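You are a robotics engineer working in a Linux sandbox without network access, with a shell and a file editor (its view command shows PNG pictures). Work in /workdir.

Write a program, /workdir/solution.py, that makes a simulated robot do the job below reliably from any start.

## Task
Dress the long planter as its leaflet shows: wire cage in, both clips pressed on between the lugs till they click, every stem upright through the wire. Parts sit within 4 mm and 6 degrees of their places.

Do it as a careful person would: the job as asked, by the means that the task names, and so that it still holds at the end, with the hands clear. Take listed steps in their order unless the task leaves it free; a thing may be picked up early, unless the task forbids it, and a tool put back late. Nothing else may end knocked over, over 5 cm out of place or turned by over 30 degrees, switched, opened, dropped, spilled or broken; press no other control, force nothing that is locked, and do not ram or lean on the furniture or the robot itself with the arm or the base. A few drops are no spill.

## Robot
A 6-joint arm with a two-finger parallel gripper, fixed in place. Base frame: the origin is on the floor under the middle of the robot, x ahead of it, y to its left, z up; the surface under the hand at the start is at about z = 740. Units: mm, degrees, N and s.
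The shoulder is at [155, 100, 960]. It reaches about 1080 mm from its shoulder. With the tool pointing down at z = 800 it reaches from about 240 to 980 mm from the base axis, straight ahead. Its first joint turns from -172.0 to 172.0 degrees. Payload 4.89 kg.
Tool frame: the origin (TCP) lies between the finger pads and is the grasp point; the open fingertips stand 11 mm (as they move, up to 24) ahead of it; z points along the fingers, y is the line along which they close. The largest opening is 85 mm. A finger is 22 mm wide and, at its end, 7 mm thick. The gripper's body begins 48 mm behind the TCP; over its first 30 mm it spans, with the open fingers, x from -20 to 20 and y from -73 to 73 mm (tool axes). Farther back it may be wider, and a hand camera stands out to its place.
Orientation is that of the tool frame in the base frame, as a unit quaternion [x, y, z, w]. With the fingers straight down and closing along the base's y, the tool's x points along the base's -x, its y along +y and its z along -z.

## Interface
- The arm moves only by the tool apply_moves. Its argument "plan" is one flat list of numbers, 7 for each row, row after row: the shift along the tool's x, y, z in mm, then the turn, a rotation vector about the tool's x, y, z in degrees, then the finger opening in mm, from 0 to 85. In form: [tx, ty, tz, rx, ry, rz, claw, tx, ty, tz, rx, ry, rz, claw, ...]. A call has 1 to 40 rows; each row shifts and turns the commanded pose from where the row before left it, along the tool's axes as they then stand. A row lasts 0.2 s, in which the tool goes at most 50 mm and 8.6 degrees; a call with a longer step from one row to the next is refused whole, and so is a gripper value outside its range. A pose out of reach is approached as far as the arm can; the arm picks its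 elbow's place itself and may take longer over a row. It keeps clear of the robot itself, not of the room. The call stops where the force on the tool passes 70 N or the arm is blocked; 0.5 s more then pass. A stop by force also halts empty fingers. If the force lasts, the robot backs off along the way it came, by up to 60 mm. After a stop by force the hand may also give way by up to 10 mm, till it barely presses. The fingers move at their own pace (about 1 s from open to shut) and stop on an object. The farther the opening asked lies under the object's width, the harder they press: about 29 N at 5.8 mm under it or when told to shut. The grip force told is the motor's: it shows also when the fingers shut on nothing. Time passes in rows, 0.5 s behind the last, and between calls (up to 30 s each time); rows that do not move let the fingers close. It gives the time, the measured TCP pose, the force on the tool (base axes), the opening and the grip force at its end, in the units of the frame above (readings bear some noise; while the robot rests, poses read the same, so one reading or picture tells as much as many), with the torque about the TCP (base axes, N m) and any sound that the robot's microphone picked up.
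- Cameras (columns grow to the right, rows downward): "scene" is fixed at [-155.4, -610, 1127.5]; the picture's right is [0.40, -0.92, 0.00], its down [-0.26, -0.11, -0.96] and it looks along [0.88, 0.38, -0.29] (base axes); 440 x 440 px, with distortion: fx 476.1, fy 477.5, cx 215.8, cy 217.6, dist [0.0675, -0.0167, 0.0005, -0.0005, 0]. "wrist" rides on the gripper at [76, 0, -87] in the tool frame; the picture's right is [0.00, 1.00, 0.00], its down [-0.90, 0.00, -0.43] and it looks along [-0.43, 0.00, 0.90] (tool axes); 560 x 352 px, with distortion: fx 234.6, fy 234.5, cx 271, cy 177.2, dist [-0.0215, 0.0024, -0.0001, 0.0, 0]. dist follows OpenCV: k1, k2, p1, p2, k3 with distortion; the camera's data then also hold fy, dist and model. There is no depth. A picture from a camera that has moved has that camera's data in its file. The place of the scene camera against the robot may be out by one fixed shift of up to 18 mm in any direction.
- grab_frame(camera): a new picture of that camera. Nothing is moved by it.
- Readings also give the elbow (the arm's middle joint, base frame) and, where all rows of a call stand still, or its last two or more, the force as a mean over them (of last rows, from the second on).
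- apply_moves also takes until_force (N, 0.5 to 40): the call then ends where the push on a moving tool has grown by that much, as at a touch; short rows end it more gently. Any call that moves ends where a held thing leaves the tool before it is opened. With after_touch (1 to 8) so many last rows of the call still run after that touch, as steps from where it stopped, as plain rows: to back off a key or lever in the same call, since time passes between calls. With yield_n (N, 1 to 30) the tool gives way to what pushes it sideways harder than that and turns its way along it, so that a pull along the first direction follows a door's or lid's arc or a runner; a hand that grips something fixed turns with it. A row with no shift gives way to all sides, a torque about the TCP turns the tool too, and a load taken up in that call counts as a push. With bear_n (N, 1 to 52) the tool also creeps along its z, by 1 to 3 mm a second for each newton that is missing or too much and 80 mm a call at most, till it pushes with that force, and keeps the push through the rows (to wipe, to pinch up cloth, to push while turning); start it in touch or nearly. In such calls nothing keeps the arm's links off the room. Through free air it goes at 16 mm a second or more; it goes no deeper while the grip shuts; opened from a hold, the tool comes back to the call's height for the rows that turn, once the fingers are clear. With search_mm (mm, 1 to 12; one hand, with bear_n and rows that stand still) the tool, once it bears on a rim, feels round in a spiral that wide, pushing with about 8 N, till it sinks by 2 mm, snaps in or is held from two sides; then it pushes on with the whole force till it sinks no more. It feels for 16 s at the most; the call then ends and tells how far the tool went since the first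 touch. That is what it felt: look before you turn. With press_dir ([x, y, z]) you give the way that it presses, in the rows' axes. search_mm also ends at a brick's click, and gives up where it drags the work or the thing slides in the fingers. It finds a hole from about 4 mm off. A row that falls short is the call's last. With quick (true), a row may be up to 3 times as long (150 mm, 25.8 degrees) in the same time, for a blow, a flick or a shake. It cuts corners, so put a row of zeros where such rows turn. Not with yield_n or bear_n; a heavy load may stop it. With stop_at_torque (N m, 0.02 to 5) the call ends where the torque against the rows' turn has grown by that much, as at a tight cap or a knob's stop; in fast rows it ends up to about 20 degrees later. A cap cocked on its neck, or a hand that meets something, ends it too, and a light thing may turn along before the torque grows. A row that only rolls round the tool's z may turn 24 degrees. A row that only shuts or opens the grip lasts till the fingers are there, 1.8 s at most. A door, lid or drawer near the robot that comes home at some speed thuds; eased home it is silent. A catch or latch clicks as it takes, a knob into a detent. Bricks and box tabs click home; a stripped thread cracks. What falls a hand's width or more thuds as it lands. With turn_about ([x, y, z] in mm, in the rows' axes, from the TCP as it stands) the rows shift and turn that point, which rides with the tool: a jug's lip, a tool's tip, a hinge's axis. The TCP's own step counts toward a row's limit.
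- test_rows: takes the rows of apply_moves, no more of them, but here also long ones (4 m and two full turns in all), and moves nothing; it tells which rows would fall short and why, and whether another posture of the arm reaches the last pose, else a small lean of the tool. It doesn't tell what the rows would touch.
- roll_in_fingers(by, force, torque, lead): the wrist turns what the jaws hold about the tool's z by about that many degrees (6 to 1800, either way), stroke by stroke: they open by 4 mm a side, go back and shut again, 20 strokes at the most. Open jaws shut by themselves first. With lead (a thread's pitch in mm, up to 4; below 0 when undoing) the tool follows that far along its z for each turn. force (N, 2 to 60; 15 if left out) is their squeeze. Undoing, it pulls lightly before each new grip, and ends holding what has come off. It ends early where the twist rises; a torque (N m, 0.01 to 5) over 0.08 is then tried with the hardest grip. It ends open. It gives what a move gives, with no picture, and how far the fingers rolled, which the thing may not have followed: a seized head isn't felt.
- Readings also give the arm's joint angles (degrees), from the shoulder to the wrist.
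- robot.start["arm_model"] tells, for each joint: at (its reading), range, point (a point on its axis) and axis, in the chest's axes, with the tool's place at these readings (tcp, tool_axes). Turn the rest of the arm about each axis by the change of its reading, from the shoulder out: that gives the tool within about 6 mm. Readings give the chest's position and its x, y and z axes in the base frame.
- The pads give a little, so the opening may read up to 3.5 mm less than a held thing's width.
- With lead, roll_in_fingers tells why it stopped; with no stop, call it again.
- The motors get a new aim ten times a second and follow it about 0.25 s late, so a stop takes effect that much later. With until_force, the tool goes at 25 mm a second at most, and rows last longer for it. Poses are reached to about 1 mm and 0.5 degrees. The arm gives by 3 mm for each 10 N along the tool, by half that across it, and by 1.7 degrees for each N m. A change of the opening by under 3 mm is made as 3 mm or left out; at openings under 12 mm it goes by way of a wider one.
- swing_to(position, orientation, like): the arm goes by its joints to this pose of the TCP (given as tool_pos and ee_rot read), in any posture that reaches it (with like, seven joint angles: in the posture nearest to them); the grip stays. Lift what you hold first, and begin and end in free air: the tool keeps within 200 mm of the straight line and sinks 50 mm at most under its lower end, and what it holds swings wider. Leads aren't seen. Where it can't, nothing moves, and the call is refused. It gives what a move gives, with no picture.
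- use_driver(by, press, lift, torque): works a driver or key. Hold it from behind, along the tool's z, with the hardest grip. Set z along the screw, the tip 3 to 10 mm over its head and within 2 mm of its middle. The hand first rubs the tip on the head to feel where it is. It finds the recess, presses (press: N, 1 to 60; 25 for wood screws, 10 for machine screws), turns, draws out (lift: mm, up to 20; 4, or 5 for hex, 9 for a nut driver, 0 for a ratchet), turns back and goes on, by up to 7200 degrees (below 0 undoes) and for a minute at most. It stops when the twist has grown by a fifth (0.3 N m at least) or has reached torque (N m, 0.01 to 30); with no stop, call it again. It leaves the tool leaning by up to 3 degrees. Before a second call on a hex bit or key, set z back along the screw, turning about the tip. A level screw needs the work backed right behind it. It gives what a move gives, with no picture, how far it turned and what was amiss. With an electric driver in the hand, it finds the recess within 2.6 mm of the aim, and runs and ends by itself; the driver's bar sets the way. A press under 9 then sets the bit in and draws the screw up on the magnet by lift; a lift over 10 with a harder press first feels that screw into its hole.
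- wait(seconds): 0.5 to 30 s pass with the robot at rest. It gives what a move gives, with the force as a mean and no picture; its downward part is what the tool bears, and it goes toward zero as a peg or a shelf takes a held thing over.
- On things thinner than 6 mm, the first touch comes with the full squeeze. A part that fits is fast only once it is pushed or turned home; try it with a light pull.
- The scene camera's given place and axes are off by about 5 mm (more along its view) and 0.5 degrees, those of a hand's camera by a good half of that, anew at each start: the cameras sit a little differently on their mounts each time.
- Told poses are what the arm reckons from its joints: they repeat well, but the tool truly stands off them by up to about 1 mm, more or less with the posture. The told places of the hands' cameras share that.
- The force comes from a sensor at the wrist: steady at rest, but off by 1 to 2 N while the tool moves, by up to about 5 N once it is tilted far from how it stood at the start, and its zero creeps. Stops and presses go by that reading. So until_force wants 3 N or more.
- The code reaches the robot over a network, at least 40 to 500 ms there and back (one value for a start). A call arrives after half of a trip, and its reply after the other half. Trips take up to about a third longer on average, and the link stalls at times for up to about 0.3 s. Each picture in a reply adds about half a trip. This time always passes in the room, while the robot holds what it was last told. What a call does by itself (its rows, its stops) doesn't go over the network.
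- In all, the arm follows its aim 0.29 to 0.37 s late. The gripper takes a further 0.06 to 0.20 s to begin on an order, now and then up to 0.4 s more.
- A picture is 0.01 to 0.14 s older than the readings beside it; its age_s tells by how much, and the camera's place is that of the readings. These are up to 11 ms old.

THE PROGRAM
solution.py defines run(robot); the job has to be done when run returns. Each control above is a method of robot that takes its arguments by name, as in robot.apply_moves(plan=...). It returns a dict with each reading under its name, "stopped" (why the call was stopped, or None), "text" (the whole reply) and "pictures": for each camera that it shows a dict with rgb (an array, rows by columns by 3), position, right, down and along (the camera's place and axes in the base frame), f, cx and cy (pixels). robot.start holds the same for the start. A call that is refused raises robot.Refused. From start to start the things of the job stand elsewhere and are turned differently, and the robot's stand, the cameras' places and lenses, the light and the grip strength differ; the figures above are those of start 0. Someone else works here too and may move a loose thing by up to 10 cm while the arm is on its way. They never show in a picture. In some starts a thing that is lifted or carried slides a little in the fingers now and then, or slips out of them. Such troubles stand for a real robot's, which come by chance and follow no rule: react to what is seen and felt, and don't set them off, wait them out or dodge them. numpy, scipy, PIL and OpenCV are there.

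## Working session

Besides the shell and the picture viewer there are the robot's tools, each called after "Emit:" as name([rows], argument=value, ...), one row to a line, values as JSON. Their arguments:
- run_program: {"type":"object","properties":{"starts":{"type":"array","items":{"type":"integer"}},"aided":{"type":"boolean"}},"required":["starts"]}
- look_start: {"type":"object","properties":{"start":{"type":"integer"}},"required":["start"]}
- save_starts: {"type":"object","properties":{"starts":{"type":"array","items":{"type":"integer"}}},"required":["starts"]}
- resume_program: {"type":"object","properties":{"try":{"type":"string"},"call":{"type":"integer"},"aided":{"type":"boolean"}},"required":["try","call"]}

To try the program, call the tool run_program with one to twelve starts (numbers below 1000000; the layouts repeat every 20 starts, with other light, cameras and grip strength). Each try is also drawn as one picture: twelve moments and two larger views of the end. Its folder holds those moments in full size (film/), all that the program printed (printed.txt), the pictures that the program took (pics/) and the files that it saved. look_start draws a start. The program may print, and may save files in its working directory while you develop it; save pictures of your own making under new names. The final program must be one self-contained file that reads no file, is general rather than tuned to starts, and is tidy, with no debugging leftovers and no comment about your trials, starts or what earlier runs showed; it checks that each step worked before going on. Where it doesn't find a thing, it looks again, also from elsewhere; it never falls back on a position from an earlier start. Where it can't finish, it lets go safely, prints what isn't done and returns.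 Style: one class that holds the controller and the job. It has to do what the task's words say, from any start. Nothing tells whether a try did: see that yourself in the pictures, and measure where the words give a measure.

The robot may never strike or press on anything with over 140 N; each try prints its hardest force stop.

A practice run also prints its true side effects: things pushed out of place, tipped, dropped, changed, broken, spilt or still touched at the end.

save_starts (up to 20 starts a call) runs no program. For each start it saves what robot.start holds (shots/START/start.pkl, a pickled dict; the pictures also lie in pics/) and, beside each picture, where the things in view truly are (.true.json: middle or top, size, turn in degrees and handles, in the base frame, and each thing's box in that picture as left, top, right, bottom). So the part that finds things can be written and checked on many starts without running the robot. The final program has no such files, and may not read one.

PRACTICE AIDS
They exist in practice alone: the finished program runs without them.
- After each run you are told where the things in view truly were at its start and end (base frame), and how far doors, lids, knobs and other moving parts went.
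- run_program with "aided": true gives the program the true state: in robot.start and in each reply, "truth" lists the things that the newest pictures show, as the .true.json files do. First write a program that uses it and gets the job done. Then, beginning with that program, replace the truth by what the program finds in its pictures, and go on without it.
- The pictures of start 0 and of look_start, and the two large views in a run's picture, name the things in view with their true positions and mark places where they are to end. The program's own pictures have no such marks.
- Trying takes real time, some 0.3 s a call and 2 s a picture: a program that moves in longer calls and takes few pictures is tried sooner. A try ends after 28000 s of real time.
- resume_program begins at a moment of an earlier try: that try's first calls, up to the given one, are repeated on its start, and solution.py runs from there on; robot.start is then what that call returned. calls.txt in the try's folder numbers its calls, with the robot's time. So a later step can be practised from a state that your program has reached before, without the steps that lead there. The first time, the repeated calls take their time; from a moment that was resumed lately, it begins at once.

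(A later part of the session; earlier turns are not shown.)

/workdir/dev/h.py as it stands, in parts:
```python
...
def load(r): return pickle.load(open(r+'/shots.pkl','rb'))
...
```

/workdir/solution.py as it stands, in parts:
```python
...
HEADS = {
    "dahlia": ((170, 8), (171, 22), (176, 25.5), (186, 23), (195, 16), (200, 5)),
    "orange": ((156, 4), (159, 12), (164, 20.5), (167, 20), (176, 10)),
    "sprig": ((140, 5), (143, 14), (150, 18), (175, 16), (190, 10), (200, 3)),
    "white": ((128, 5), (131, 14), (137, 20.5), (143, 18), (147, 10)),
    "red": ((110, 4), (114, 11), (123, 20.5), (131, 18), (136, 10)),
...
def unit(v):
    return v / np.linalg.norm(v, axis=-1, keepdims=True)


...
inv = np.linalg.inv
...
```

```bash
cd /workdir && cat src/70_fit.py src/80_plant.py src/90_run.py dev/wrap.py
```

```text
    # ------------------------------------------------------------------ the cage and the clips

    def sightings(self, name):
        """Likely places of a part on the bench, from one overview after another."""
        part = OUTLINES[name]
        for overview in self.overviews():
            for score, frame in self.search_outline(overview, part.layer, part.half, BENCH_Z + part.top, part.contrast, 4):
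                if score > part.rough and (name != "clip" or not self.over_planter(frame[:3, 3])):
                    yield facing_away(frame)

    def find(self, name, match, expected=None):
        """Looks for a part where it is expected, then all over the bench. Gives its pose and a view from close by."""
        for frame in itertools.chain([] if expected is None else [expected], self.sightings(name)):
            view = self.look(carry(frame, UP * OUTLINES[name].top), BENCH_HEADING, 0)
            fitted, score = self.fit_flat(match, [view], frame, 8, 3)
            print("find", name, "%.2f %.1f" % (score, distance(fitted, frame)))  # debug
            if score > OUTLINES[name].sure:
                return fitted, view
        raise RuntimeError(f"the {name} is not to be found")

    def learn_camera(self):
        """Calibrates the camera on the cage."""
        for cage in self.sightings("cage"):
            views = [self.look(carry(cage, UP * CAGE_DECKS[1]), BENCH_HEADING + roll, slant, 250)
                     for roll, slant in ((0, 0), (0, -20), (-90, 10), (0, 40), (90, 10))]
            cage = self.calibrate(views, cage)
            if min(self.cage_match([view], cage, 0.7) for view in views) > OUTLINES["cage"].sure:
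                self.spare = cage
                return
            self.mount_error = np.eye(4)
        raise RuntimeError("the cage is not to be found")

    def locate_planter(self):
        """Finds the planter anew, and with it all that is in it."""
        before = self.planter
        self.planter, view = self.find("planter", self.planter_match, before)
        if self.cage is not None:
            moved = self.planter @ inv(before)
            self.cage = self.fit_flat(self.cage_match, [view], moved @ self.cage, 4, 1.5)[0]
            for stem in self.stems:
                stem.pose = moved @ stem.pose if stem.cell else stem.pose

    def cage_in_place(self, views):
        """Whether the pictures show the cage where it was in the planter. Refines its pose."""
        cage, score = self.fit_flat(self.cage_match, views, self.cage)
        there = score > 0.08 and distance(cage, self.cage) < 2.5
        print("[%.2f %.1f]" % (score, distance(cage, self.cage)), end=" ")  # debug
        if there:
            self.cage = cage
        return there

    def pick_up(self, name, match, frame, tool, width):
        """Takes a part with the tool at this pose, after a last look at it."""
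        self.opening = width + 18
        self.travel(shifted(tool, UP * 80))
        if match([self.snap()], frame, 1.2) < OUTLINES[name].sure:
            raise RuntimeError(f"the {name} has moved")
        if self.feel([tool], 20, 6):
            raise RuntimeError(f"something is in the way of the {name}")
        hold = inv(self.tool) @ frame
        hold[1, 3] = 0.0
        self.grip(0)
        if abs(self.gap - width) > 4:
            raise RuntimeError(f"the fingers missed the {name}")
        self.held = SimpleNamespace(hold=hold, underside=[corner for corner, _ in rectangle(OUTLINES[name].half, 0)], home=frame)

    def bring(self, frame):
        """The tool's pose that brings the held thing to this one."""
        return frame @ inv(self.held.hold)

    def height_over(self, frame):
        return (inv(frame) @ self.tool @ self.held.hold)[2, 3]

    def let_go(self):
        self.grip(min(self.gap + 15, 85))
        self.move(self.tool @ pose(-UP * 25), pace=15)
        self.move(shifted(self.tool, UP * 55))

    def gauge_cage(self, view):
        """Finds how the cage hangs in the fingers."""
        grip = pose(UP * HANDLE_TOP)
        start = self.tool @ self.held.hold @ grip

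        def match(step, blur):
            return self.cage_match([view], start @ nudge(step) @ inv(grip), blur)

        trials = itertools.product([0], (-4, 0, 4), (0, -4, -8), np.arange(-12, 13, 2), np.arange(-12, 13, 2), [0])
        step = np.array(max(trials, key=lambda trial: match(trial, 1.5)), float)
        for blur in (1.5, 0.7):
            step = step + self.climb(lambda s: 100 * match(step + s, blur), (1, 1, 1, 0.5, 0.5, 0.5))
        print("cage hold", step, "%.2f" % match(step, 0.7))  # debug
        if match(step, 0.7) < 0.2 or np.abs(step[3:]).max() > 14:
            raise RuntimeError("the cage hangs askew")
        self.held.hold = inv(self.tool) @ start @ nudge(step) @ inv(grip)

    def set_cage(self):
        """Sets the cage in the middle of the planter. Its place on the bench serves as a free spot from then on."""
        self.locate_planter()
        self.spare = self.find("cage", self.cage_match, self.spare)[0]
        self.pick_up("cage", self.cage_match, self.spare, self.spare @ pointing_down(UP * CAGE_GRIP, 90), CAGE_WIDTH)
        seat = self.planter @ pose(UP * PLANTER_FLOOR)
        self.travel(self.bring(shifted(seat, UP * (PLANTER_RIM + 22))))
        for _ in range(4):
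            view = self.snap()
            planter, score = self.fit_flat(self.planter_match, [view], self.planter)
            print("planter %.2f %.1f" % (score, distance(planter, self.planter)))  # debug
            if score < 0.35 or distance(planter, self.planter) > 2.5:
                raise RuntimeError("the planter has moved")
            self.gauge_cage(view)
            self.move(self.bring(shifted(seat, UP * (PLANTER_RIM + 4))), pace=15)
            if not self.feel([self.bring(shifted(seat, UP * 5))], 4, 4):
                self.feel([self.bring(shifted(seat, -UP * 3))], 1, 4)
            print("cage z %.1f" % self.height_over(seat))  # debug
            if self.height_over(seat) < 3.5:
                break
            self.move(self.bring(shifted(seat, UP * (PLANTER_RIM + 22))), pace=15)
        else:
            raise RuntimeError("the cage does not go in")
        self.let_go()
        self.cage = seat
        self.locate_planter()
        if self.cage_match([self.snap()], self.cage, 0.7) < 0.12:
            raise RuntimeError("the cage does not sit in the planter")
        print("cage", (inv(self.planter) @ self.cage)[:3, 3])  # debug

    def take_clip(self):
        """Takes a clip by its block, lengthwise, from the side that leaves the hand more room."""
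        def tool_for(frame):
            return frame @ pointing_down(UP * CLIP_GRIP, 90, 20) @ pose(-UP * (self.fingertip(CLIP_WIDTH) - 3))

        def worth(frame):
            room = self.clearance(tool_for(frame), self.hand_points(round(CLIP_WIDTH) + 18), self.obstacles())
            return min(room, 10) - abs(self.roll_of(tool_for(frame))) / 100 - 99 * (not self.in_reach(tool_for(frame)))

        clip = self.find("clip", self.clip_match)[0]
        clip = max((clip, clip @ flat(0, 0, 0, 180)), key=worth)
        self.pick_up("clip", self.clip_match, clip, tool_for(clip), CLIP_WIDTH)

    def set_clip(self, side):
        """Feels a clip in between its lugs and presses it home."""
        self.locate_planter()
        self.take_clip()
        seat = self.planter @ flat(side * CLIP_X, 0, CLIP_SEAT, -90 * side)
        self.travel(self.bring(shifted(seat, UP * 30)))
        if not self.cage_in_place([self.snap()]):
            raise RuntimeError("the planter has moved")
        clicks = self.clicks
        for x, y in sorted(itertools.product((0, 1.2, -1.2, 2.4, -2.4), repeat=2), key=np.linalg.norm)[:21]:
            self.move(self.bring(seat @ pose((x, y, 16))), pace=10)
            self.feel([self.bring(seat @ pose((x, y, -3)))], 1, 4)
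            print("(%g,%g) %.1f" % (x, y, self.height_over(seat)), end=" ")  # debug
            if self.height_over(seat) < 7.5:
                break
        else:
            raise RuntimeError("the clip does not go in between the lugs")
        for force in (28, 40):
            if self.clicks == clicks:
                self.feel([shifted(self.tool, -UP * 20)], 1, force)
                print("pressed", self.clicks - clicks, "%.1f" % self.height_over(seat), np.array(self.reply["force"]))  # debug
        # A clip that resists a light pull is home, though its click was not heard.
        pressed = self.tool
        if self.clicks == clicks:
            if not self.feel([shifted(pressed, UP * 20)], 1, 3):
                raise RuntimeError("the clip does not click")
            self.move(pressed, pace=2)
        self.let_go()
        self.clipped.append(side)

    # ------------------------------------------------------------------ planting

    def survey_stems(self):
        """Finds the stems that wait at either end of the planter. While some are lacking, it looks again from elsewhere."""
        self.stems = [stem for stem in self.stems if stem.cell]
        for swing, end in itertools.product((0, 20, -20), (1, -1)):
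            middle = carry(BENCH, (np.mean(BENCH_X) + 15, np.mean(BENCH_Y) + 220 * end, 860))
            views = [self.look(middle, BENCH_HEADING + end * (roll + swing), slant, 290)
                     for roll, slant in ((10, 40), (50, 45), (90, 50))]
            for stem in sorted(self.stems_in(views, middle), key=lambda stem: -stem.score):
                if all(distance(stem.pose @ pose(UP * 80), other.pose @ pose(UP * 80)) > 25 for other in self.stems):
                    self.stems.append(stem)
            if all(sum(stem.kind == kind for stem in self.stems) >= len(cells) for kind, cells in LEAFLET):
                break
        print("stems", "".join(stem.kind[0] for stem in self.stems))  # debug

    def note_stands(self):
        """Takes the stands to lie round the feet of the stems at either end."""
        for end in (1, -1):
            feet = [stem.pose[:2, 3] for stem in self.stems if end * (inv(self.planter) @ stem.pose)[0, 3] > 0]
            if feet:
                centre, size, yaw = cv2.minAreaRect(np.float32(feet))
                self.stands.append((*centre, BENCH_Z + STAND_TOP, np.radians(yaw), *(np.array(size) / 2 + STAND_MARGIN), 0))

    def waiting(self, kind):
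        return [stem for stem in self.stems if stem.kind == kind and not stem.cell]

    def next_stem(self, kind, cell):
        """A waiting stem of this kind, freshly measured, and the grasp for it."""
        for _ in range(2):
            if self.waiting(kind):
                stem, grasp = self.choose(self.waiting(kind), cell)
                if self.measure_stem(stem):
                    return stem, grasp
            self.survey_stems()
        raise RuntimeError(f"no {kind} stem is to be found")

    def take_stem(self, stem, grasp):
        """Takes a stem by its shaft and draws it out."""
        way = self.way_for(self.drawn_out(stem), self.hold_for(*grasp), stem)
        print(stem.kind[0], grasp[0], "room %.0f" % way.room, end=" ")  # debug
        stem.missed.append(grasp)
        self.reaches += 1
        self.opening = PARTED
        self.travel(way.leaving[-1])
        if self.feel(way.leaving[-2:1:-1], 20, 6):
            raise RuntimeError("something is in the way of the stem")
        shaft = carry(stem.pose, np.arange(grasp[1] - 20, grasp[1])[:, None] * UP)
        rating = self.shaft_rating(self.snap(), shaft, stem.pose[:3, 2], 1.5).mean()
        print("pre %.2f" % rating, end=" ")  # debug
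        if not self.feel(way.leaving[1::-1], 4, 6):
            hold = inv(self.tool) @ standing(stem.pose[:3, 3], stem.pose[:3, 2], way.side)
            self.grip(0)
            if abs(self.gap - STEM_WIDTH) < 2:
                stem.missed.pop()
                self.stems = [other for other in self.stems if other is not stem]
                self.held = SimpleNamespace(hold=hold, underside=[(0, 0, 0)], home=None,
                                            grip=carry(hold, UP * grasp[1]) * (1, 0, 1))
                self.move(*way.carrying[1:], pace=15)
                return
        print("gap", self.gap)  # debug
        self.grip(PARTED)
        self.move(*way.leaving[1:], pace=15)
        raise RuntimeError("the fingers missed the stem")

    def foot_rating(self, view, feet, grip):
        """How much the picture looks like the dark end of a shaft that runs from the grip to each of these feet."""
        axes = unit(grip - feet)
        points = feet[..., None, :] + axes[..., None, :] * np.arange(4, 30, 3)[:, None]
        reach = self.project(view, points)[1] * (STEM_RADIUS + 1) + 1
        left, on, right = self.across(view, "red", 1.5, points, axes[..., None, :], reach)
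        pixels = self.project(view, feet)[0]
        way = unit(self.project(view, feet + axes)[0] - pixels)
        beyond, within = self.sample(view, "red", 1.0, np.stack([pixels - way, pixels + way]))
        return np.mean((left + right) / 2 - on, -1) + beyond - within

    def gauge_stem(self):
        """Finds the held stem's foot: how low it is by a touch on the free spot, and where from a picture."""
        spot = self.spare @ pose((0, -25, 0))
        over = self.way_for([spot @ pose(UP * 20)], self.held.hold).carrying[0]
        self.travel(over)
        if not self.feel([shifted(over, -UP * 14)], 4, 3) and not self.feel([shifted(over, -UP * 40)], 0.6, 3):
            raise RuntimeError("the stem is not in the fingers")
        before = self.held.hold
        touched = self.tool @ before
        touched[2, 3] = BENCH_Z - 0.4
        foot = carry(inv(self.tool), touched[:3, 3])
        self.move(shifted(self.tool, UP * 10), pace=5)
        view, grip = self.snap(), carry(self.tool, self.held.grip)
        level = flat(*carry(self.tool, foot), bearing(self.tool[:3, 1]))
        feet = carry(level, np.dstack([*np.mgrid[-6:6.1:0.25, -40:40.1:0.25], np.zeros((49, 321))]))
        ratings = self.foot_rating(view, feet, grip)
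        best = np.unravel_index(ratings.argmax(), ratings.shape)
        axis = unit(grip - feet[best])
        self.held.hold = inv(self.tool) @ standing(feet[best], axis, bearing((self.tool @ before)[:3, 0]))
        print("gauge %.1f" % ratings[best], (inv(before) @ self.held.hold)[:3, 3], end=" ")  # debug
        if ratings[best] < 0.3:
            raise RuntimeError("the stem's foot is not to be seen")

    def set_stem(self, stem, cell):
        """Lets the held stem down through its cell without touching the wire, and lets go just over the floor."""
        for tries in range(4):
            self.gauge_stem()
            way = self.way_for(self.let_in(cell), self.held.hold)
            self.travel(way.carrying[-1])
            if not self.cage_in_place([self.snap()]) and not tries:
                self.locate_planter()
                continue
            carrying, leaving = self.ways(self.let_in(cell), self.held.hold, way.side)
            if not self.feel(carrying[-2:0:-1] + [shifted(carrying[0], UP * 4)], 3, 4):
                self.feel([shifted(carrying[0], UP * 0.3)], 0.6, 3)
            height = self.height_over(self.cage)
            print("room %.0f" % way.room, (inv(self.cage) @ self.tool @ self.held.hold)[:3, 3] - (inv(self.cage) @ self.at_rest(cell))[:3, 3], end=" ")  # debug
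            if height < 5:
                self.grip(PARTED)
                stem.pose, stem.cell = self.at_rest(cell, 3.0), cell
                self.stems.append(stem)
                self.move(*leaving[1:], pace=15)
                return
            self.move(*[tool for tool in carrying if tool[2, 3] > self.tool[2, 3] + 3], pace=10)
        raise RuntimeError("the stem does not go through the wire")

    def stands_well(self, stem, share):
        """Whether a planted stem is seen upright in its cell, within this share of what is allowed."""
        def well():
            foot = (inv(self.cage) @ stem.pose)[:2, 3]
            return np.linalg.norm(foot - stem.cell) < share * MOST_OFF and tilt(stem.pose) < share * MOST_TILT

        views = self.measure_stem(stem, well)
        if not views:
            self.stems = [other for other in self.stems if other is not stem]
            raise RuntimeError("the stem is not in its cell")
        self.cage_in_place(views)
        print("=>", stem.kind[0], len(views), (inv(self.cage) @ stem.pose)[:2, 3] - stem.cell, "%.1f" % tilt(stem.pose), well())  # debug
        return well()

    def plant(self, kind, cell, share):
        """Sees to it that a stem stands well in the cell: sets one in, or takes it out and sets it anew."""
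        stem = next((stem for stem in self.stems if stem.cell == cell), None)
        if stem and self.stands_well(stem, share):
            return
        stem, grasp = self.choose([stem], cell) if stem else self.next_stem(kind, cell)
        self.take_stem(stem, grasp)
        self.set_stem(stem, cell)
        if not self.stands_well(stem, share):
            raise RuntimeError("the stem stands askew")

    # ------------------------------------------------------------------ the job

    def put_down(self):
        """Frees the hand: a part goes back to where it was taken, and a stem is laid on the free spot."""
        if self.held and self.gap > 2:
            home = self.held.home
            if home is None:
                home = self.spare @ pose((-70, 0, STEM_RADIUS), turn((0, 81, 0)) @ turn(UP * 180))
            self.travel(self.bring(shifted(home, UP * 30)))
            self.feel([self.bring(shifted(home, -UP * 5))], 2, 3)
        if self.opening == 0:
            self.let_go()

    def persist(self, name, step, *arguments):
        """Tries a step till it has worked, a few times at most. Tells whether it has."""
        for _ in range(4):
            try:
                step(*arguments)
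                return True
            except (RuntimeError, self.robot.Refused) as trouble:
                print(f"{name}: {trouble}")
            try:
                self.put_down()
            except (RuntimeError, self.robot.Refused):
                self.grip(self.gap + 15)
        return False

    def places(self):
        """The kinds and cells in the leaflet's order, from the end nearer to the easel, while there is most room."""
        side = np.sign(heading(BENCH_HEADING) @ self.planter[:3, 0]) or 1.0
        return [(kind, (side * x + 0.0, y)) for kind, cells in LEAFLET for x, y in cells]

    def take_stock(self):
        self.survey_stems()
        self.note_stands()

    def dress(self):
        """Goes through the leaflet, then over the stems again till none has had to be touched. Gives what is not done."""
        steps = [("finding the cage", self.learn_camera), ("setting the cage in", self.set_cage),
                 ("finding the stems", self.take_stock),
                 ("the first clip", lambda: self.set_clip(1)), ("the second clip", lambda: self.set_clip(-1)),
                 ("finding the planter", self.locate_planter)]
        for index, (name, step) in enumerate(steps):
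            if not self.persist(name, step):
                return [name for name, _ in steps[index:]] + ["all stems"]
        for share in (0.85, 0.95, 0.95, 0.95):
            reaches, undone = self.reaches, []
            for kind, cell in self.places():
                name = f"the {kind} stem at {cell[0]:g}, {cell[1]:g}"
                if not self.persist(name, self.plant, kind, cell, share):
                    undone.append(name)
            if self.reaches == reaches:
                break
        return undone

    def run(self):
        undone = self.dress()
        self.persist("clearing the hand", lambda: self.move(shifted(self.raised(self.tool), UP * 50)))
        print(f"Not done: {'; '.join(undone)}." if undone else "The planter is dressed.")


def run(robot):
    PlanterDresser(robot).run()


import pickle, sys, traceback
class Spy:
    def __init__(s, robot):
        s.r = robot; s.start = robot.start; s.Refused = robot.Refused; s.log = []; s.job = None
    def __getattr__(s, name):
        def call(**k):
            d = getattr(s.r, name)(**k)
            f = sys._getframe(1); names = []
            while f and f.f_code.co_name != 'run': names.append(f.f_code.co_name); f = f.f_back
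            e = {x: d.get(x) for x in ('stopped', 'time_s', 'tool_pos', 'ee_rot', 'force', 'wrist_torque', 'finger_gap', 'truth')}
            e.update(n=len(s.log) + 1, call=name, where='<'.join(names), heard=[x for x in d['text'].split('\n') if 'heard' in x], opts={a: b for a, b in k.items() if a != 'plan'})
            j = s.job
            if j: e['state'] = pickle.dumps({k: getattr(j, k) for k in 'mount_error planter cage spare stems stands clipped tool gap opening held'.split()})
            s.log.append(e)
            return d
        return call
def run(robot):
    np.set_printoptions(suppress=True, precision=1, linewidth=200)
    spy = Spy(robot); job = PlanterDresser(spy); spy.job = job
    try: job.run()
    except Exception: print(traceback.format_exc()[-700:])
    finally: pickle.dump(spy.log, open('log.pkl', 'wb'))
```

```bash
cd /workdir && cat dev/lg.py dev/pl.py dev/ts.py dev/ed.py dev/h.py; ls runs dev
```

```text
exec(open('/workdir/dev/h.py').read())
import json
from PIL import Image
@functools.cache
def LOG(r): return pickle.load(open(f'/workdir/runs/{r}/log.pkl','rb'))
def toolof(e): return pose(e['tool_pos'],Rotation.from_quat(e['ee_rot']).as_matrix())
@functools.cache
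def PICS(r):
    fs=sorted(glob.glob(f'/workdir/runs/{r}/pics/*_wrist.png'),key=lambda f:int(f.split('/')[-1].split('_')[0])); ns=[e['n'] for e in LOG(r) if e['call']=='grab_frame']
    return dict(zip(ns,fs[len(fs)-len(ns):]))
def pic(r,n):
    f=PICS(r)[n]
    d=json.load(open(f[:-3]+'json')); d['rgb']=np.array(Image.open(f).convert('RGB')); return d
def state(e):
    j=blank(); j.wires=j.cage_wires(); j.__dict__.update(pickle.loads(e['state'])); return j
def sheet(ims,cols,path='/workdir/v/a.png'):
    ims=list(ims); ims+= [np.zeros_like(ims[0])]*(-len(ims)%cols)
    cv2.imwrite(path,np.vstack([np.hstack(ims[i:i+cols]) for i in range(0,len(ims),cols)]))
def label(im,t):
    im=np.ascontiguousarray(im); cv2.putText(im,t,(4,14),0,.5,(0,255,255),1,cv2.LINE_AA); return im
def show(items,sc=1,cols=3,crop=None):
    o=[]
    for r,n in items:
        im=pic(r,n)['rgb'][...,::-1]
        if crop: im=im[crop[1]:crop[3],crop[0]:crop[2]]
        o.append(label(cv2.resize(im,None,fx=sc,fy=sc,interpolation=cv2.INTER_CUBIC),f'{r} {n}'))
    sheet(o,cols)
def dump(r,a=0,b=9999,what=None):
    for e in LOG(r):
        if a<=e['n']<=b:
            o='%3d %-38s'%(e['n'],e['where'].replace('attempt<','').replace('move<','')[:38])
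            if e['tool_pos']:
                T=toolof(e); o+=' uvz %6.1f %6.1f %6.1f r%4.0f s%3.0f F%s g%.1f %s %s'%(*carry(inv(BENCH),T[:3,3]),PlanterDresser.roll_of(T),180-tilt(T),np.round(e['force']).astype(int),e['finger_gap'],(e['stopped'] or '')[:60],''.join(e['heard']))
            if what and e['truth']:
                o+=' '+' '.join('%s y%d t%d'%(np.round(carry(inv(BENCH),t['centre'])).astype(int),t['yaw'],t['tilt']) for t in e['truth'] if what in t['name'])
            print(o)
if __name__=='__main__' and len(sys.argv)>1 and sys.argv[0].endswith('lg.py'):
    a=sys.argv
    if a[1]=='d': dump(a[2],int(a[3]),int(a[4]),a[5] if len(a)>5 else None)
    if a[1]=='s': show([(x.split(':')[0],int(n)) for x in a[2].split() for n in x.split(':')[1].split(',')],float(a[3]),int(a[4]),eval(a[5]) if len(a)>5 else None)
exec(open('/workdir/dev/lg.py').read())
HC={'dahlia':100,'orange':87.5,'sprig':100,'white':73,'red':67.5}
def near(e,kind,pt):
    c=[t for t in (e['truth'] or []) if kind in t['name']]
    if not c: return None
    t=min(c,key=lambda t:np.linalg.norm(np.array(t['centre'])-pt))
    return t if np.linalg.norm(np.array(t['centre'])-pt)<22 else None
def f2(v): return '(%4.1f,%4.1f)'%tuple(v[:2])
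def table(r,most=999):
    L=LOG(r); cnt=0
    for i,e in enumerate(L):
        if e['where'].startswith('grip<set_stem'):
            j=state(e); a=L[i-1]; S=toolof(a)@j.held.hold; k=state(L[i+1]); st=k.stems[-1]; R=j.cage[:3,:3]
            c0=carry(S,UP*HC[st.kind]); t0=near(a,st.kind,c0); t1=near(e,st.kind,c0)
            m=i+2
            while m<len(L)-1 and 'stands_well' in L[m]['where'] and not (m>i+3 and L[m]['where'].count('<')!=L[m]['where'].count('<')): 
                m+=1
                if m>i+4 and L[m]['call']!='grab_frame' and len(pickle.loads(L[m]['state'])['stems']) and np.abs(state(L[m]).cage-k.cage).max()>0: break
            q=state(L[m]); s2=[s for s in q.stems if s.cell==st.cell]
            t2=near(L[i+1],st.kind,c0); cg=tr(a,'cage')
            o='%4d %s %-11s side%4d rel%s z%.1f'%(e['n'],st.kind[0],'%g,%g'%st.cell,bearing(S[:3,0]@R),f2((inv(j.cage)@S)[:2,3]-st.cell),(inv(j.cage)@S)[2,3])
            if t0: o+=' dC%s t%d'%(f2((t0['centre']-c0)@R),t0['tilt'])
            if t2: o+=' |C%s t%d'%(f2(carry(inv(j.cage),t2['centre'])[:2]-st.cell),t2['tilt'])
            if s2: P=inv(j.cage)@s2[0].pose; o+=' |meas F%s C%s t%.1f'%(f2(P[:2,3]-st.cell),f2(carry(P,UP*HC[st.kind])[:2]-st.cell),tilt(P))
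            if cg: o+=' cage%s'%f2(carry(inv(j.cage),cg[0]['centre']))
            print(o); cnt+=1
            if cnt>=most: break
if sys.argv[0].endswith('pl.py'):
    for r in sys.argv[2:]: print(r); table(r,int(sys.argv[1]))
exec(open('/workdir/dev/hist.py').read())
def series(r,a=0,b=99999,thr=1.9):
    """changes of things that stand in the planter"""
    L=LOG(r); last=[]
    p=tr(L[0],'planter')[0]; P=facing_away(flat(*p['centre'][:2],740,p['yaw']))
    for e in L[:b]:
        if not e['truth']: continue
        o=''
        for t in e['truth']:
            q=carry(inv(P),t['centre']); k=t['name'].split()[1 if 'long' in t['name'] or 'wire' in t['name'] else 2 if 'sprig' in t['name'] or 'dahlia' in t['name'] else 1][0]
            if 'clip' in t['name']: continue
            if 'cage' in t['name'] or 'planter' in t['name'] or (abs(q[0])<125 and abs(q[1])<58 and q[2]<HC2[k]+2):
                m=[x for x in last if x[0]==t['name'] and np.linalg.norm(x[1]-q)<19]
                if not m: last.append([t['name'],q,t['tilt'],t['yaw']]); continue
                m=m[0]
                if np.linalg.norm(m[1]-q)>(thr if k not in 'cp' else 1.2) or abs(m[2]-t['tilt'])>1:
                    if e['n']>=a: o+=' %s(%.0f,%.0f)>%+.0f,%+.0f t%d>%d'%(k,*m[1][:2],*(q-m[1])[:2],m[2],t['tilt'])
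                    m[1:]=q,t['tilt'],t['yaw']
        if o: print(e['n'],e['where'].replace('attempt<','').replace('<plant','').replace('<persist','')[:20],o)
HC2={'d':106,'o':94,'s':106,'w':80,'r':74}
if sys.argv[0].endswith('ts.py'): series(sys.argv[1],int(sys.argv[2]),int(sys.argv[3]))
def sub(p,a,b):
    p='/workdir/src/'+[f for f in __import__('os').listdir('/workdir/src') if f.startswith(str(p))][0]
    s=open(p).read(); assert s.count(a)==1,(p,a,s.count(a)); open(p,'w').write(s.replace(a,b))
import sys,glob,pickle,time,os
sys.path.insert(0,'/workdir/dev')
src=''.join(open(f).read() for f in sorted(glob.glob('/workdir/src/*.py')))
exec(compile(src,'sol','exec'),globals())
np.set_printoptions(suppress=True,precision=2,linewidth=200)
def load(r): return pickle.load(open(r+'/shots.pkl','rb'))
def blank():
    j=PlanterDresser.__new__(PlanterDresser); j.mount_error=np.eye(4); j.clipped=[]; j.stands=[]; j.stems=[]; j.held=None; return j
def tr(p,n): return [t for t in p['truth'] if n in t['name']]
def err(F,t): return np.r_[F[:2,3]-t['centre'][:2],wrap(bearing(F[:3,0])-t['yaw'],180)]
SS=(1,2,3,4,5,6,8,9,11,13,15,19)
def draw(j,view,rgb,pts,sc=3,col=(0,0,255)):
    im=cv2.resize(np.ascontiguousarray(rgb[...,::-1]),None,fx=sc,fy=sc,interpolation=cv2.INTER_CUBIC) if rgb.shape[1]==560 else rgb
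    for q in j.project(view,pts)[0].reshape(-1,2): cv2.circle(im,tuple(np.int32(((q+.5)*sc-.5)*16)),12,col,-1,cv2.LINE_AA,4)
    return im
dev:
base.py
cal.pkl
clear.py
e1.py
e2.py
e3.py
e4.py
e5.py
e6.py
ed.py
geo.py
h.py
hist.py
lg.py
multi.py
pl.py
place.pkl
show.py
t1.py
t10.py
t11.py
t12.py
t13.py
t14.py
t14b.py
t15.py
t16.py
t17.py
t18.py
t19.py
t2.py
t20.py
t21.py
t22.py
t23.py
t24.py
t25.py
t26.py
t27.py
t3.py
t4.py
t5.py
t6.py
t7.py
t8.py
t9.py
ts.py
why.py
wrap.py

runs:
002_start0
003_start7
004_start7
005_start7
006_start7
007_start7
008_start7
009_start0
010_start7
011_start1
011_start11
011_start13
011_start15
011_start19
011_start2
011_start3
011_start4
011_start5
011_start6
011_start8
011_start9
012_start7
013_start7
014_start0
014_start1
014_start2
014_start3
014_start4
014_start5
014_start6
014_start7
015_start0
015_start3
015_start7
016_start0
016_start3
016_start6
016_start8
017_start0
018_start0
019_start0
019_start15
019_start4
019_start8
020_start0
020_start15
020_start4
020_start8
021_start8
```

```bash
cd /workdir && ls runs/020_start4 | head; python3 dev/pl.py 14 020_start4 020_start15 020_start8; cat dev/t25.py; cat dev/t24.py; ls start0/pics
```

```text
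calls.txt
film
film.png
log.pkl
pics
printed.txt
solution.py
020_start4
 103 d 0,0         side -76 rel( 0.1,-0.7) z0.3 dC( 0.4,-0.4) t1 |C(-0.1,-6.9) t3 |meas F(-0.3,-1.1) C(-0.4,-6.4) t3.1 cage( 0.3,-0.2)
 128 o -45,0       side 161 rel( 0.1,-0.5) z0.4 dC(-1.0, 0.8) t2 |C( 0.3,-5.9) t5 |meas F(-1.4, 1.4) C( 0.4,-5.5) t4.6 cage( 0.5, 0.1)
 153 o 45,0        side -14 rel( 0.2,-0.6) z1.1 dC( 1.9, 1.2) t1 |C( 0.1,-5.1) t4 |meas F( 2.4,-0.3) C(-0.5,-5.6) t4.0 cage( 0.6, 0.0)
 178 s -90,0       side-164 rel( 0.2,-1.5) z0.3 dC( 1.5, 1.3) t1 |C( 4.2,-4.7) t3 |meas F(-1.1,-0.3) C( 1.5,-5.9) t3.5 cage( 0.1,-0.8)
 205 s 90,0        side -74 rel( 0.2, 0.1) z-0.1 dC(-1.8, 1.3) t1 |C( 0.1,-5.8) t3 |meas F( 0.3,-3.4) C( 1.8,-6.0) t1.7 cage( 0.9, 0.1)
 230 w -22.5,39    side  35 rel( 0.2, 1.9) z0.2 dC(-0.0,-0.2) t2 |C(-0.3, 4.8) t3 |meas F( 0.8, 2.9) C(-1.0, 5.4) t2.5 cage( 0.4, 0.1)
 255 w -22.5,-39   side-104 rel(-0.2,-1.2) z0.2 dC( 0.9,-0.1) t1 |C(-2.3, 3.1) t5 |meas F(-0.5,-3.3) C(-2.7, 2.5) t4.9 cage( 0.3,-0.7)
 280 w 22.5,39     side  33 rel( 0.1, 1.2) z0.2 dC( 0.1, 0.6) t1 |C(-4.1, 1.6) t5 |meas F( 1.7, 2.8) C(-4.0, 1.7) t4.5 cage( 0.6, 0.1)
 307 w 22.5,-39    side -76 rel( 0.0,-1.8) z0.4 dC( 0.6,-0.3) t1 |C( 0.0, 4.8) t6 |meas F( 0.1,-4.5) C( 0.1, 4.3) t7.0 cage( 0.6,-0.4)
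 346 w 22.5,-39    side -76 rel(-0.7,-1.1) z0.7 dC( 1.2, 0.3) t1 |C(-0.6,-4.3) t3 |meas F(-0.1,-1.8) C(-1.8,-5.8) t3.4 cage( 0.5,-0.6)
 380 r -67.5,39    side 177 rel(-1.0, 0.8) z0.6 dC(-0.6, 0.1) t2 |C( 3.5,-0.2) t6 |meas F(-3.9, 3.0) C( 2.8,-0.4) t6.4 cage(-0.2,-0.7)
 417 r -67.5,39    side 173 rel( 0.3, 2.3) z0.4 dC(-0.1, 0.7) t2 |C( 3.9,-2.6) t7 |meas F(-2.6, 3.6) C( 3.7,-1.8) t7.0 cage( 0.0,-1.4)
 454 r -67.5,39    side 177 rel(-0.5, 0.5) z-0.1 dC(-0.4, 0.6) t2 |C( 4.1, 1.3) t6 |meas F(-3.2, 2.3) C( 3.5, 1.9) t5.8 cage( 0.7,-0.7)
 491 r -67.5,39    side 171 rel( 0.9, 1.8) z-0.0 dC(-0.4, 0.4) t1 |C( 3.8, 1.5) t4 |meas F(-1.0, 3.2) C( 3.6, 1.8) t4.1 cage(-0.0,-1.0)
020_start15
 103 d 0,0         side -93 rel(-0.2,-0.6) z0.5 dC( 0.1,-0.8) t1 |C(-0.3,-5.9) t2 |meas F( 0.1,-1.3) C(-1.3,-5.4) t2.5 cage( 0.8,-1.0)
 128 o 45,0        side  35 rel(-1.2,-1.9) z0.7 dC( 1.6, 1.2) t2 |C( 1.3,-5.8) t4 |meas F(-0.9, 0.4) C( 0.5,-5.7) t4.1 cage( 0.6,-0.9)
 153 o -45,0       side 150 rel( 0.1,-1.7) z0.8 dC(-0.7,-0.7) t2 |C( 1.7,-5.1) t3 |meas F(-2.3,-0.0) C( 1.2,-4.0) t3.4 cage( 0.4, 0.7)
 178 s 90,0        side  53 rel(-0.2,-1.6) z0.3 dC( 0.4,-1.0) t2 |C( 1.0,-9.4) t5 |meas F(-0.7, 1.2) C( 0.5,-6.8) t4.7 cage( 0.9,-0.9)
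 203 s -90,0       side-103 rel(-0.6,-1.6) z0.1 dC( 1.2, 2.2) t1 |C( 2.5,-3.5) t2 |meas F(-0.1,-1.8) C( 0.8,-5.6) t2.2 cage( 0.8, 0.1)
 228 w 22.5,39     side 142 rel( 0.6, 1.8) z0.6 dC( 0.4,-0.9) t1 |C( 5.5, 2.7) t5 |meas F(-1.9, 2.5) C( 4.0, 3.8) t4.8 cage( 1.0, 0.8)
 253 w 22.5,-39    side -76 rel( 0.4,-0.5) z1.1 dC( 0.2,-0.4) t1 |C(-2.3,-2.8) t3 |meas F(-0.1,-3.2) C(-3.6,-2.5) t2.8 cage( 1.1,-1.7)
 278 w -22.5,39    side 146 rel( 0.6, 1.4) z0.2 dC( 0.5,-0.7) t2 |C( 5.4, 3.2) t6 |meas F(-2.8, 1.6) C( 3.8, 3.8) t5.5 cage( 0.8, 1.0)
 313 w -22.5,-39   side-131 rel(-0.0,-0.7) z0.3 dC( 0.6, 0.3) t1 |C( 2.6, 3.6) t5 |meas F( 0.7,-2.2) C( 0.8, 3.1) t4.2 cage( 0.8,-0.9)
 394 r 67.5,39     side   4 rel( 0.0, 0.9) z0.3 dC( 1.0,-0.1) t1 |C( 0.3, 3.2) t2 |meas F( 0.8, 2.2) C(-0.5, 4.3) t2.1 cage( 1.7,-0.6)
 421 r -67.5,39    side 176 rel( 0.3, 1.9) z0.4 dC(-0.9,-0.6) t2 |C( 1.3, 3.0) t5 |meas F(-2.1,-0.0) C( 0.5, 3.8) t3.9 cage( 1.9, 0.0)
 446 r 67.5,-39    side -66 rel( 0.3,-1.1) z0.4 dC( 0.9,-0.2) t2 |C( 0.1,-5.3) t3 |meas F( 1.4,-2.4) C(-0.7,-4.3) t2.4 cage( 1.8,-1.5)
 864 o -45,0       side-136 rel( 0.4,-0.5) z0.6 dC( 2.7, 0.8) t3 |C(-2.5,-5.5) t7 |meas F( 4.1, 5.3) C(-2.8,-4.0) t7.5 cage( 1.3,-0.0)
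 910 o -45,0       side-142 rel( 0.8,-1.7) z0.0 dC( 1.3, 0.3) t3 |C(-1.2,-5.9) t7 |meas F( 5.6, 2.6) C(-1.3,-4.9) t6.7 cage( 1.8,-1.5)
020_start8
 115 d 0,0         side -98 rel(-0.3,-1.7) z0.5 dC( 0.4,-2.6) t1 |C(-0.0,-5.7) t2 |meas F(-0.3,-2.1) C(-1.6,-5.5) t2.1 cage( 0.1,-0.7)
 140 o 45,0        side  25 rel( 0.5,-1.3) z0.0 dC( 2.4, 1.8) t2 |C( 0.0,-4.8) t5 |meas F( 0.7, 2.3) C(-1.8,-5.6) t5.4 cage(-0.0, 0.1)
 177 o 45,0        side  25 rel( 0.4,-1.5) z0.6 dC( 2.1, 1.9) t2 |C(-0.8,-5.8) t5 |meas F( 0.8, 2.3) C(-1.7,-5.8) t5.5 cage(-0.1,-0.3)
 214 o 45,0        side  23 rel(-0.5,-1.5) z-0.0 dC( 1.7, 1.8) t2 |C(-0.7,-5.5) t6 |meas F( 0.6, 3.3) C(-2.0,-5.6) t6.1 cage( 0.1, 0.2)
 251 o 45,0        side  24 rel( 1.6,-1.5) z0.4 dC( 1.1, 1.3) t2 |C(-0.6,-5.3) t5 |meas F( 1.3, 2.0) C(-1.7,-5.6) t5.4 cage( 0.1, 0.2)
 282 o -45,0       side-165 rel( 0.3,-1.7) z0.7 dC(-0.7,-1.3) t1 |C( 6.8,-3.7) t5 |meas F(-3.0,-1.9) C( 5.0,-2.5) t5.3 cage( 0.3,-1.1)
 319 o -45,0       side-166 rel( 0.5,-0.9) z0.4 dC( 0.8, 0.2) t2 |C( 5.4,-3.9) t5 |meas F(-3.1,-0.4) C( 4.2,-2.6) t5.0 cage(-0.3,-0.5)
 356 s 90,0        side -68 rel( 0.5,-1.1) z-0.1 dC(-1.5, 6.1) t3 |C(-5.2, 6.3) t5 |meas F( 1.8,-0.6) C(-4.0, 5.1) t4.7 cage( 1.1,-0.0)
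 387 s -90,0       side-100 rel(-0.7,-1.9) z0.9 dC(-0.5, 2.8) t0 |C( 4.9,-0.6) t4 |meas F(-1.9,-3.3) C( 6.0,-3.6) t4.5 cage(-0.5,-1.0)
 424 w 22.5,39     side 131 rel(-0.2, 0.9) z1.9 dC(-0.3, 0.2) t2 |C( 4.6, 2.8) t6 |meas F(-3.8, 3.3) C( 3.7, 3.0) t5.9 cage( 0.2, 0.4)
 461 w 22.5,39     side 131 rel( 0.0, 1.5) z0.2 dC(-0.1, 0.2) t2 |C( 4.3, 2.9) t6 |meas F(-4.5, 3.4) C( 3.4, 2.8) t6.2 cage( 0.6, 1.1)
 507 w 22.5,39     side 141 rel( 0.0, 2.1) z0.6 dC( 1.0,-1.0) t3 |C( 4.8, 0.6) t7 |meas F(-5.0, 4.7) C( 3.6, 1.2) t7.3 cage( 0.7, 1.1)
 544 w 22.5,39     side 131 rel( 1.2, 1.5) z0.3 dC(-0.0, 0.4) t1 |C( 4.8, 1.8) t5 |meas F(-2.5, 1.5) C( 3.8, 2.2) t5.0 cage( 0.8, 0.7)
1370 r 67.5,39     side  11 rel(-0.9, 1.9) z0.1 dC( 1.1, 1.3) t2 |C(-3.6, 3.1) t6 cage( 1.0, 1.3)
exec(open('/workdir/dev/pl.py').read())
D=[]
for r in ('020_start4','020_start15','020_start8','016_start0','016_start3','016_start6','016_start8'):
    L=LOG(r)
    for i,e in enumerate(L):
        if e['where'].startswith('grip<set_stem') and i+8<len(L):
            j=state(e); a=L[i-1]; k=state(L[i+1]); st=k.stems[-1]
            g=max(n for n in range(i) if L[n]['where'].startswith('snap<gauge_stem'))
            m=i+2
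            while m<len(L)-1 and 'stands_well' in L[m]['where']:
                m+=1
                if m>i+4 and L[m]['call']!='grab_frame' and np.abs(state(L[m]).cage-k.cage).max()>0: break
            q=state(L[m]); s2=[s for s in q.stems if s.cell==st.cell]
            if not s2: continue
            S=toolof(e)@j.held.hold; c0=carry(S,UP*HC[st.kind]); t0=near(a,st.kind,c0); t2=near(L[i+1],st.kind,c0)
            if not(t0 and t2) or abs(t2['tilt']-tilt(s2[0].pose))>1.3: continue
            first='take_stem' in L[g-5]['where'] or 'take_stem' in L[g-4]['where'] or 'take_stem' in L[g-6]['where']
            D.append(dict(r=r,n=e['n'],kind=st.kind,cell=st.cell,pic=pic(r,L[g]['n']),me=j.mount_error,gtool=toolof(L[g-1]),ttool=toolof(L[g-2]),tforce=L[g-2]['force'],before=state(L[g-2]).held.hold,hold=j.held.hold,grip=j.held.grip,
               rtool=toolof(e),atool=toolof(a),meas=s2[0].pose,t0=t0,t2=t2,first=first,stop=a['stopped'],cage=j.cage))
pickle.dump(D,open('/workdir/dev/place.pkl','wb'))
for r in sorted({d['r'] for d in D}):
    R=[d for d in D if d['r']==r]
    E=np.array([(inv(d['rtool']@d['hold'])@d['meas'])[:2,3] for d in R]); B=np.array([(inv(d['rtool']@d['before'])@d['meas'])[:2,3] for d in R if d['first']])
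    dz=np.array([d['t0']['centre'][2]-d['t2']['centre'][2]-(inv(d['cage'])@d['atool']@d['hold'])[2,3] for d in R])
    mv=np.array([((d['rtool']-d['atool'])[:3,3]) for d in R])
    print(r,len(R),'gauge err',np.median(E,0),E.std(0),'prior err',np.median(B,0),1.48*np.median(abs(B-np.median(B,0)),0),'dz %.2f'%dz.mean(),'settle',mv.mean(0),mv.std(0))
exec(open('/workdir/dev/lg.py').read())
ims=[]
for r in ('020_start4','020_start15','020_start8'):
    L=LOG(r); G=[i for i,e in enumerate(L) if e['where'].startswith('snap<gauge_stem')]
    for i in (G[0],G[1],G[5],G[10],G[12]):
        p=pic(r,L[i]['n']); j=state(L[i+1]); v=j.make_view(p); S=toolof(L[i-1])@j.held.hold
        c=j.project(v,S[:3,3])[0]; x,y=np.int32(c); im=p['rgb'][y-25:y+25,x-15:x+15,::-1]
        im=cv2.resize(np.ascontiguousarray(im),None,fx=7,fy=7,interpolation=cv2.INTER_NEAREST)
        q=((c-(x-15,y-25)+.5)*7).astype(int); cv2.line(im,(q[0]-60,q[1]),(q[0]-35,q[1]),(0,0,255),1); cv2.line(im,(q[0],q[1]-60),(q[0],q[1]-35),(0,0,255),1)
        ims.append(label(im,'%s %d %.2f'%(r[-2:],L[i]['n'],j.project(v,S[:3,3])[1][0])))
sheet(ims,5)
000_scene.json
000_scene.png
000_wrist.json
000_wrist.png
```

View /workdir/start0/pics/000_scene.png

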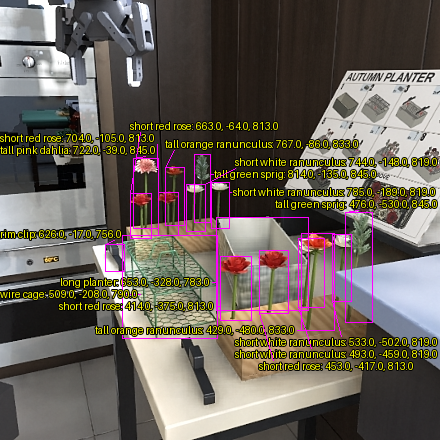

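```bash
cd /workdir && for r in 019_start0 019_start4 019_start8 019_start15 020_start0 020_start4 020_start8 020_start15; do stat -c "%n %y" runs/$r/solution.py runs/$r/log.pkl runs/$r/printed.txt | cut -c1-70; done 2>&1 | head -30
cat > dev/t28.py <<'E'
exec(open('/workdir/dev/pl.py').read())
D=pickle.load(open('/workdir/dev/place.pkl','rb'))
runs=sorted({d['r'] for d in D})
A=[];b=[];tags=[]
for d in D:
    S=d['rtool']@d['hold']; M=inv(S)@d['meas']; e=M[:2,3]
    ax=d['meas'][:3,2]; fall=unit(np.array([ax[0],ax[1],0])); fall=(inv(S)[:3,:3]@fall)[:2]
    if np.linalg.norm(e)>6: continue
    i=runs.index(d['r'])
    for k in (0,1):
        row=np.zeros(2*len(runs)+1); row[2*i+k]=1; row[-1]=fall[k]; A.append(row); b.append(e[k])
    tags.append((d['r'],d['kind'],d['cell'],e,fall))
A=np.array(A);b=np.array(b)
x=np.linalg.lstsq(A,b,rcond=None)[0]
print(runs,x); res=(b-A@x).reshape(-1,2); print('res',res.std(0))
for kind in HEADS:
    m=np.repeat([t[1]==kind for t in tags],2)
    rr=b[m]-A[m,:-1]@x[:-1]; f=A[m,-1]; print(kind,m.sum()//2,'kick',rr@f/(f@f),'res',res[m[::2]].mean(0),res[m[::2]].std(0))
for t,r in list(zip(tags,res))[-60:]: print(t[0][-8:],t[1][0],t[2],t[3],t[4],r)
E
python3 dev/t28.py
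```

```text
runs/019_start0/solution.py 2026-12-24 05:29:35.244756532 +0000
runs/019_start0/log.pkl 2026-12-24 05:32:42.298189701 +0000
runs/019_start0/printed.txt 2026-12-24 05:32:42.293441332 +0000
runs/019_start4/solution.py 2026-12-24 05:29:38.805668367 +0000
runs/019_start4/log.pkl 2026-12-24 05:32:49.299579346 +0000
runs/019_start4/printed.txt 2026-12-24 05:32:49.293441017 +0000
runs/019_start8/solution.py 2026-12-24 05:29:35.247603855 +0000
runs/019_start8/log.pkl 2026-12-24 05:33:55.453048402 +0000
runs/019_start8/printed.txt 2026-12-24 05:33:55.449438046 +0000
runs/019_start15/solution.py 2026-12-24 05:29:35.358847759 +0000
runs/019_start15/log.pkl 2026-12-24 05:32:34.329860675 +0000
runs/019_start15/printed.txt 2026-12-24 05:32:34.325441689 +0000
runs/020_start0/solution.py 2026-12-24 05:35:55.109759306 +0000
runs/020_start0/log.pkl 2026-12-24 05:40:08.605724849 +0000
runs/020_start0/printed.txt 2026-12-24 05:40:08.601421288 +0000
runs/020_start4/solution.py 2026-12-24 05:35:52.917385386 +0000
runs/020_start4/log.pkl 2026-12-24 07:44:51.077085259 +0000
runs/020_start4/printed.txt 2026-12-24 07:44:50.886318798 +0000
runs/020_start8/solution.py 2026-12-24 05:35:55.520973670 +0000
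runs/020_start8/log.pkl 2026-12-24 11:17:08.752513224 +0000
runs/020_start8/printed.txt 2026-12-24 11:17:08.328885433 +0000
runs/020_start15/solution.py 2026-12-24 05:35:55.390992532 +0000
runs/020_start15/log.pkl 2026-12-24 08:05:33.081029482 +0000
runs/020_start15/printed.txt 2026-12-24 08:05:32.793029495 +0000
['016_start0', '016_start3', '016_start6', '016_start8', '020_start15', '020_start4', '020_start8'] [ 2.09 -0.32  2.64  0.22  2.96 -0.23  0.93 -1.06  1.24  0.45  1.51  0.1   1.9   0.68 -1.34]
res [1.05 1.28]
dahlia 16 kick -2.171453848189037 res [-0.04 -0.11] [0.9  1.66]
orange 18 kick -2.1158920102722214 res [-0.4  -0.14] [1.21 1.55]
sprig 14 kick -0.48145082026792013 res [-0.32 -0.17] [1.36 0.86]
white 37 kick -1.3277811994838034 res [0.35 0.06] [0.88 0.9 ]
red 27 kick -0.8062975695911192 res [-0.03  0.17] [0.9  1.42]
_start15 w (np.float64(-22.5), -39.0) [1.39 1.72] [ 0.3  -0.96] [ 0.55 -0.01]
_start15 r (np.float64(67.5), 39.0) [2.31 2.53] [-0.67 -0.74] [0.17 1.09]
_start15 r (np.float64(67.5), 39.0) [1.01 1.12] [-0.4   0.92] [-0.76  1.9 ]
_start15 r (np.float64(-67.5), 39.0) [ 1.78 -0.79] [-0.75 -0.67] [-0.46 -2.13]
_start15 o (np.float64(45.0), 0.0) [0.8  2.22] [ 0.01 -1.  ] [-0.42  0.43]
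_start15 s (np.float64(-90.0), 0.0) [-0.11  0.13] [0.88 0.48] [-0.17  0.33]
_start15 w (np.float64(22.5), -39.0) [0.5  0.77] [0.98 0.21] [0.58 0.6 ]
_start15 w (np.float64(-22.5), -39.0) [1.73 0.58] [-0.96 -0.27] [-0.8  -0.23]
_start15 w (np.float64(-22.5), -39.0) [2.02 2.14] [-0.01 -1.  ] [0.77 0.35]
_start15 r (np.float64(67.5), 39.0) [1.91 1.4 ] [-0.79  0.62] [-0.38  1.78]
_start15 r (np.float64(-67.5), 39.0) [2.28 0.6 ] [-0.99 -0.12] [-0.29 -0.01]
_start15 r (np.float64(67.5), -39.0) [ 1.75 -0.21] [ 0.33 -0.94] [ 0.95 -1.92]
_start15 s (np.float64(-90.0), 0.0) [0.54 0.5 ] [0.9  0.44] [0.51 0.65]
_start15 w (np.float64(22.5), -39.0) [0.65 0.89] [ 0.64 -0.77] [ 0.27 -0.58]
_start15 w (np.float64(-22.5), 39.0) [3.09 0.96] [-0.68 -0.73] [ 0.94 -0.47]
_start15 w (np.float64(-22.5), -39.0) [1.7  0.02] [-0.81  0.59] [-0.62  0.36]
_start15 r (np.float64(67.5), 39.0) [1.94 1.89] [-0.99 -0.16] [-0.62  1.23]
_start15 r (np.float64(-67.5), 39.0) [ 1.68 -0.15] [-0.45 -0.89] [-0.16 -1.8 ]
_start15 r (np.float64(67.5), -39.0) [1.29 1.75] [ 0.62 -0.79] [0.88 0.25]
0_start8 d (np.float64(0.0), 0.0) [ 0.75 -0.94] [ 0.98 -0.2 ] [ 0.17 -1.89]
0_start8 o (np.float64(45.0), 0.0) [1.93 3.07] [-0.68 -0.74] [-0.87  1.4 ]
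0_start8 o (np.float64(45.0), 0.0) [1.98 3.31] [-0.67 -0.74] [-0.82  1.63]
0_start8 o (np.float64(45.0), 0.0) [2.84 4.03] [-0.62 -0.78] [0.11 2.3 ]
0_start8 o (np.float64(45.0), 0.0) [2.33 3.71] [-0.72 -0.69] [-0.53  2.1 ]
0_start8 o (np.float64(-45.0), 0.0) [ 3.08 -0.32] [-0.95  0.32] [-0.09 -0.57]
0_start8 o (np.float64(-45.0), 0.0) [ 3.39 -1.26] [-0.86  0.5 ] [ 0.33 -1.27]
0_start8 s (np.float64(90.0), 0.0) [0.08 1.41] [-0.91 -0.41] [-3.04  0.18]
0_start8 s (np.float64(-90.0), 0.0) [ 1.61 -0.87] [-0.16  0.99] [-0.49 -0.23]
0_start8 w (np.float64(22.5), 39.0) [4.08 1.18] [-0.69 -0.73] [ 1.26 -0.48]
0_start8 w (np.float64(22.5), 39.0) [4.34 2.18] [-0.71 -0.7 ] [1.48 0.56]
0_start8 w (np.float64(22.5), 39.0) [5.38 1.13] [-0.96 -0.3 ] [2.2  0.05]
0_start8 w (np.float64(22.5), 39.0) [2.4  2.79] [-0.57 -0.82] [-0.27  1.01]
0_start8 o (np.float64(45.0), 0.0) [ 4.92 -1.32] [-0.88  0.47] [ 1.85 -1.37]
0_start8 o (np.float64(45.0), 0.0) [2.74 1.72] [-0.98 -0.19] [-0.48  0.79]
0_start8 s (np.float64(-90.0), 0.0) [2.71 0.32] [-0.83 -0.55] [-0.31 -1.1 ]
0_start8 w (np.float64(22.5), 39.0) [3.25 1.53] [-0.84 -0.54] [0.22 0.13]
0_start8 w (np.float64(22.5), 39.0) [4.42 1.75] [-0.79 -0.61] [1.46 0.25]
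0_start8 w (np.float64(22.5), 39.0) [3.99 2.38] [-0.81 -0.58] [1.01 0.92]
0_start8 w (np.float64(22.5), 39.0) [4.27 1.76] [-0.82 -0.57] [1.27 0.32]
0_start8 o (np.float64(45.0), 0.0) [-1.61 -2.76] [0.99 0.12] [-2.17 -3.27]
0_start8 w (np.float64(22.5), 39.0) [2.17 2.9 ] [-0.7  -0.71] [-0.67  1.26]
0_start8 w (np.float64(22.5), 39.0) [2.82 2.36] [-0.6 -0.8] [0.11 0.6 ]
0_start8 w (np.float64(22.5), 39.0) [2.36 1.67] [-0.45 -0.89] [-0.15 -0.21]
0_start8 o (np.float64(45.0), 0.0) [-0.86 -1.78] [ 0.87 -0.49] [-1.59 -3.13]
6_start0 d (np.float64(0.0), 0.0) [5.2  0.51] [-1.   -0.06] [1.77 0.76]
6_start0 d (np.float64(0.0), 0.0) [2.63 0.35] [-0.89 -0.46] [-0.66  0.06]
6_start0 d (np.float64(0.0), 0.0) [ 0.91 -3.19] [-0.44  0.9 ] [-1.76 -1.66]
6_start0 d (np.float64(0.0), 0.0) [4.08 0.63] [-1.   -0.08] [0.65 0.84]
6_start3 d (np.float64(0.0), 0.0) [3.87 1.63] [-0.9  -0.43] [0.02 0.84]
6_start3 d (np.float64(0.0), 0.0) [ 4.13 -1.42] [-0.95  0.31] [ 0.21 -1.22]
6_start3 d (np.float64(0.0), 0.0) [ 4.07 -2.39] [-0.72  0.69] [ 0.47 -1.67]
6_start3 d (np.float64(0.0), 0.0) [2.69 3.39] [-0.56 -0.83] [-0.7   2.06]
6_start6 d (np.float64(0.0), 0.0) [5.14 2.35] [-0.84 -0.55] [1.05 1.85]
6_start6 d (np.float64(0.0), 0.0) [4.65 1.96] [-0.99 -0.14] [0.35 2.01]
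6_start6 d (np.float64(0.0), 0.0) [ 4.39 -0.12] [-0.99  0.13] [0.09 0.28]
6_start6 d (np.float64(0.0), 0.0) [ 1.68 -5.69] [-0.16  0.99] [-1.5  -4.13]
6_start8 d (np.float64(0.0), 0.0) [0.3 1.7] [-0.13 -0.99] [-0.8   1.43]
6_start8 o (np.float64(45.0), 0.0) [0.61 0.06] [-0.69 -0.72] [-1.25  0.14]
6_start8 o (np.float64(-45.0), 0.0) [ 3.51 -1.74] [-0.58  0.81] [1.81 0.42]
6_start8 s (np.float64(90.0), 0.0) [ 0.77 -1.76] [ 0.29 -0.96] [ 0.24 -1.99]
```

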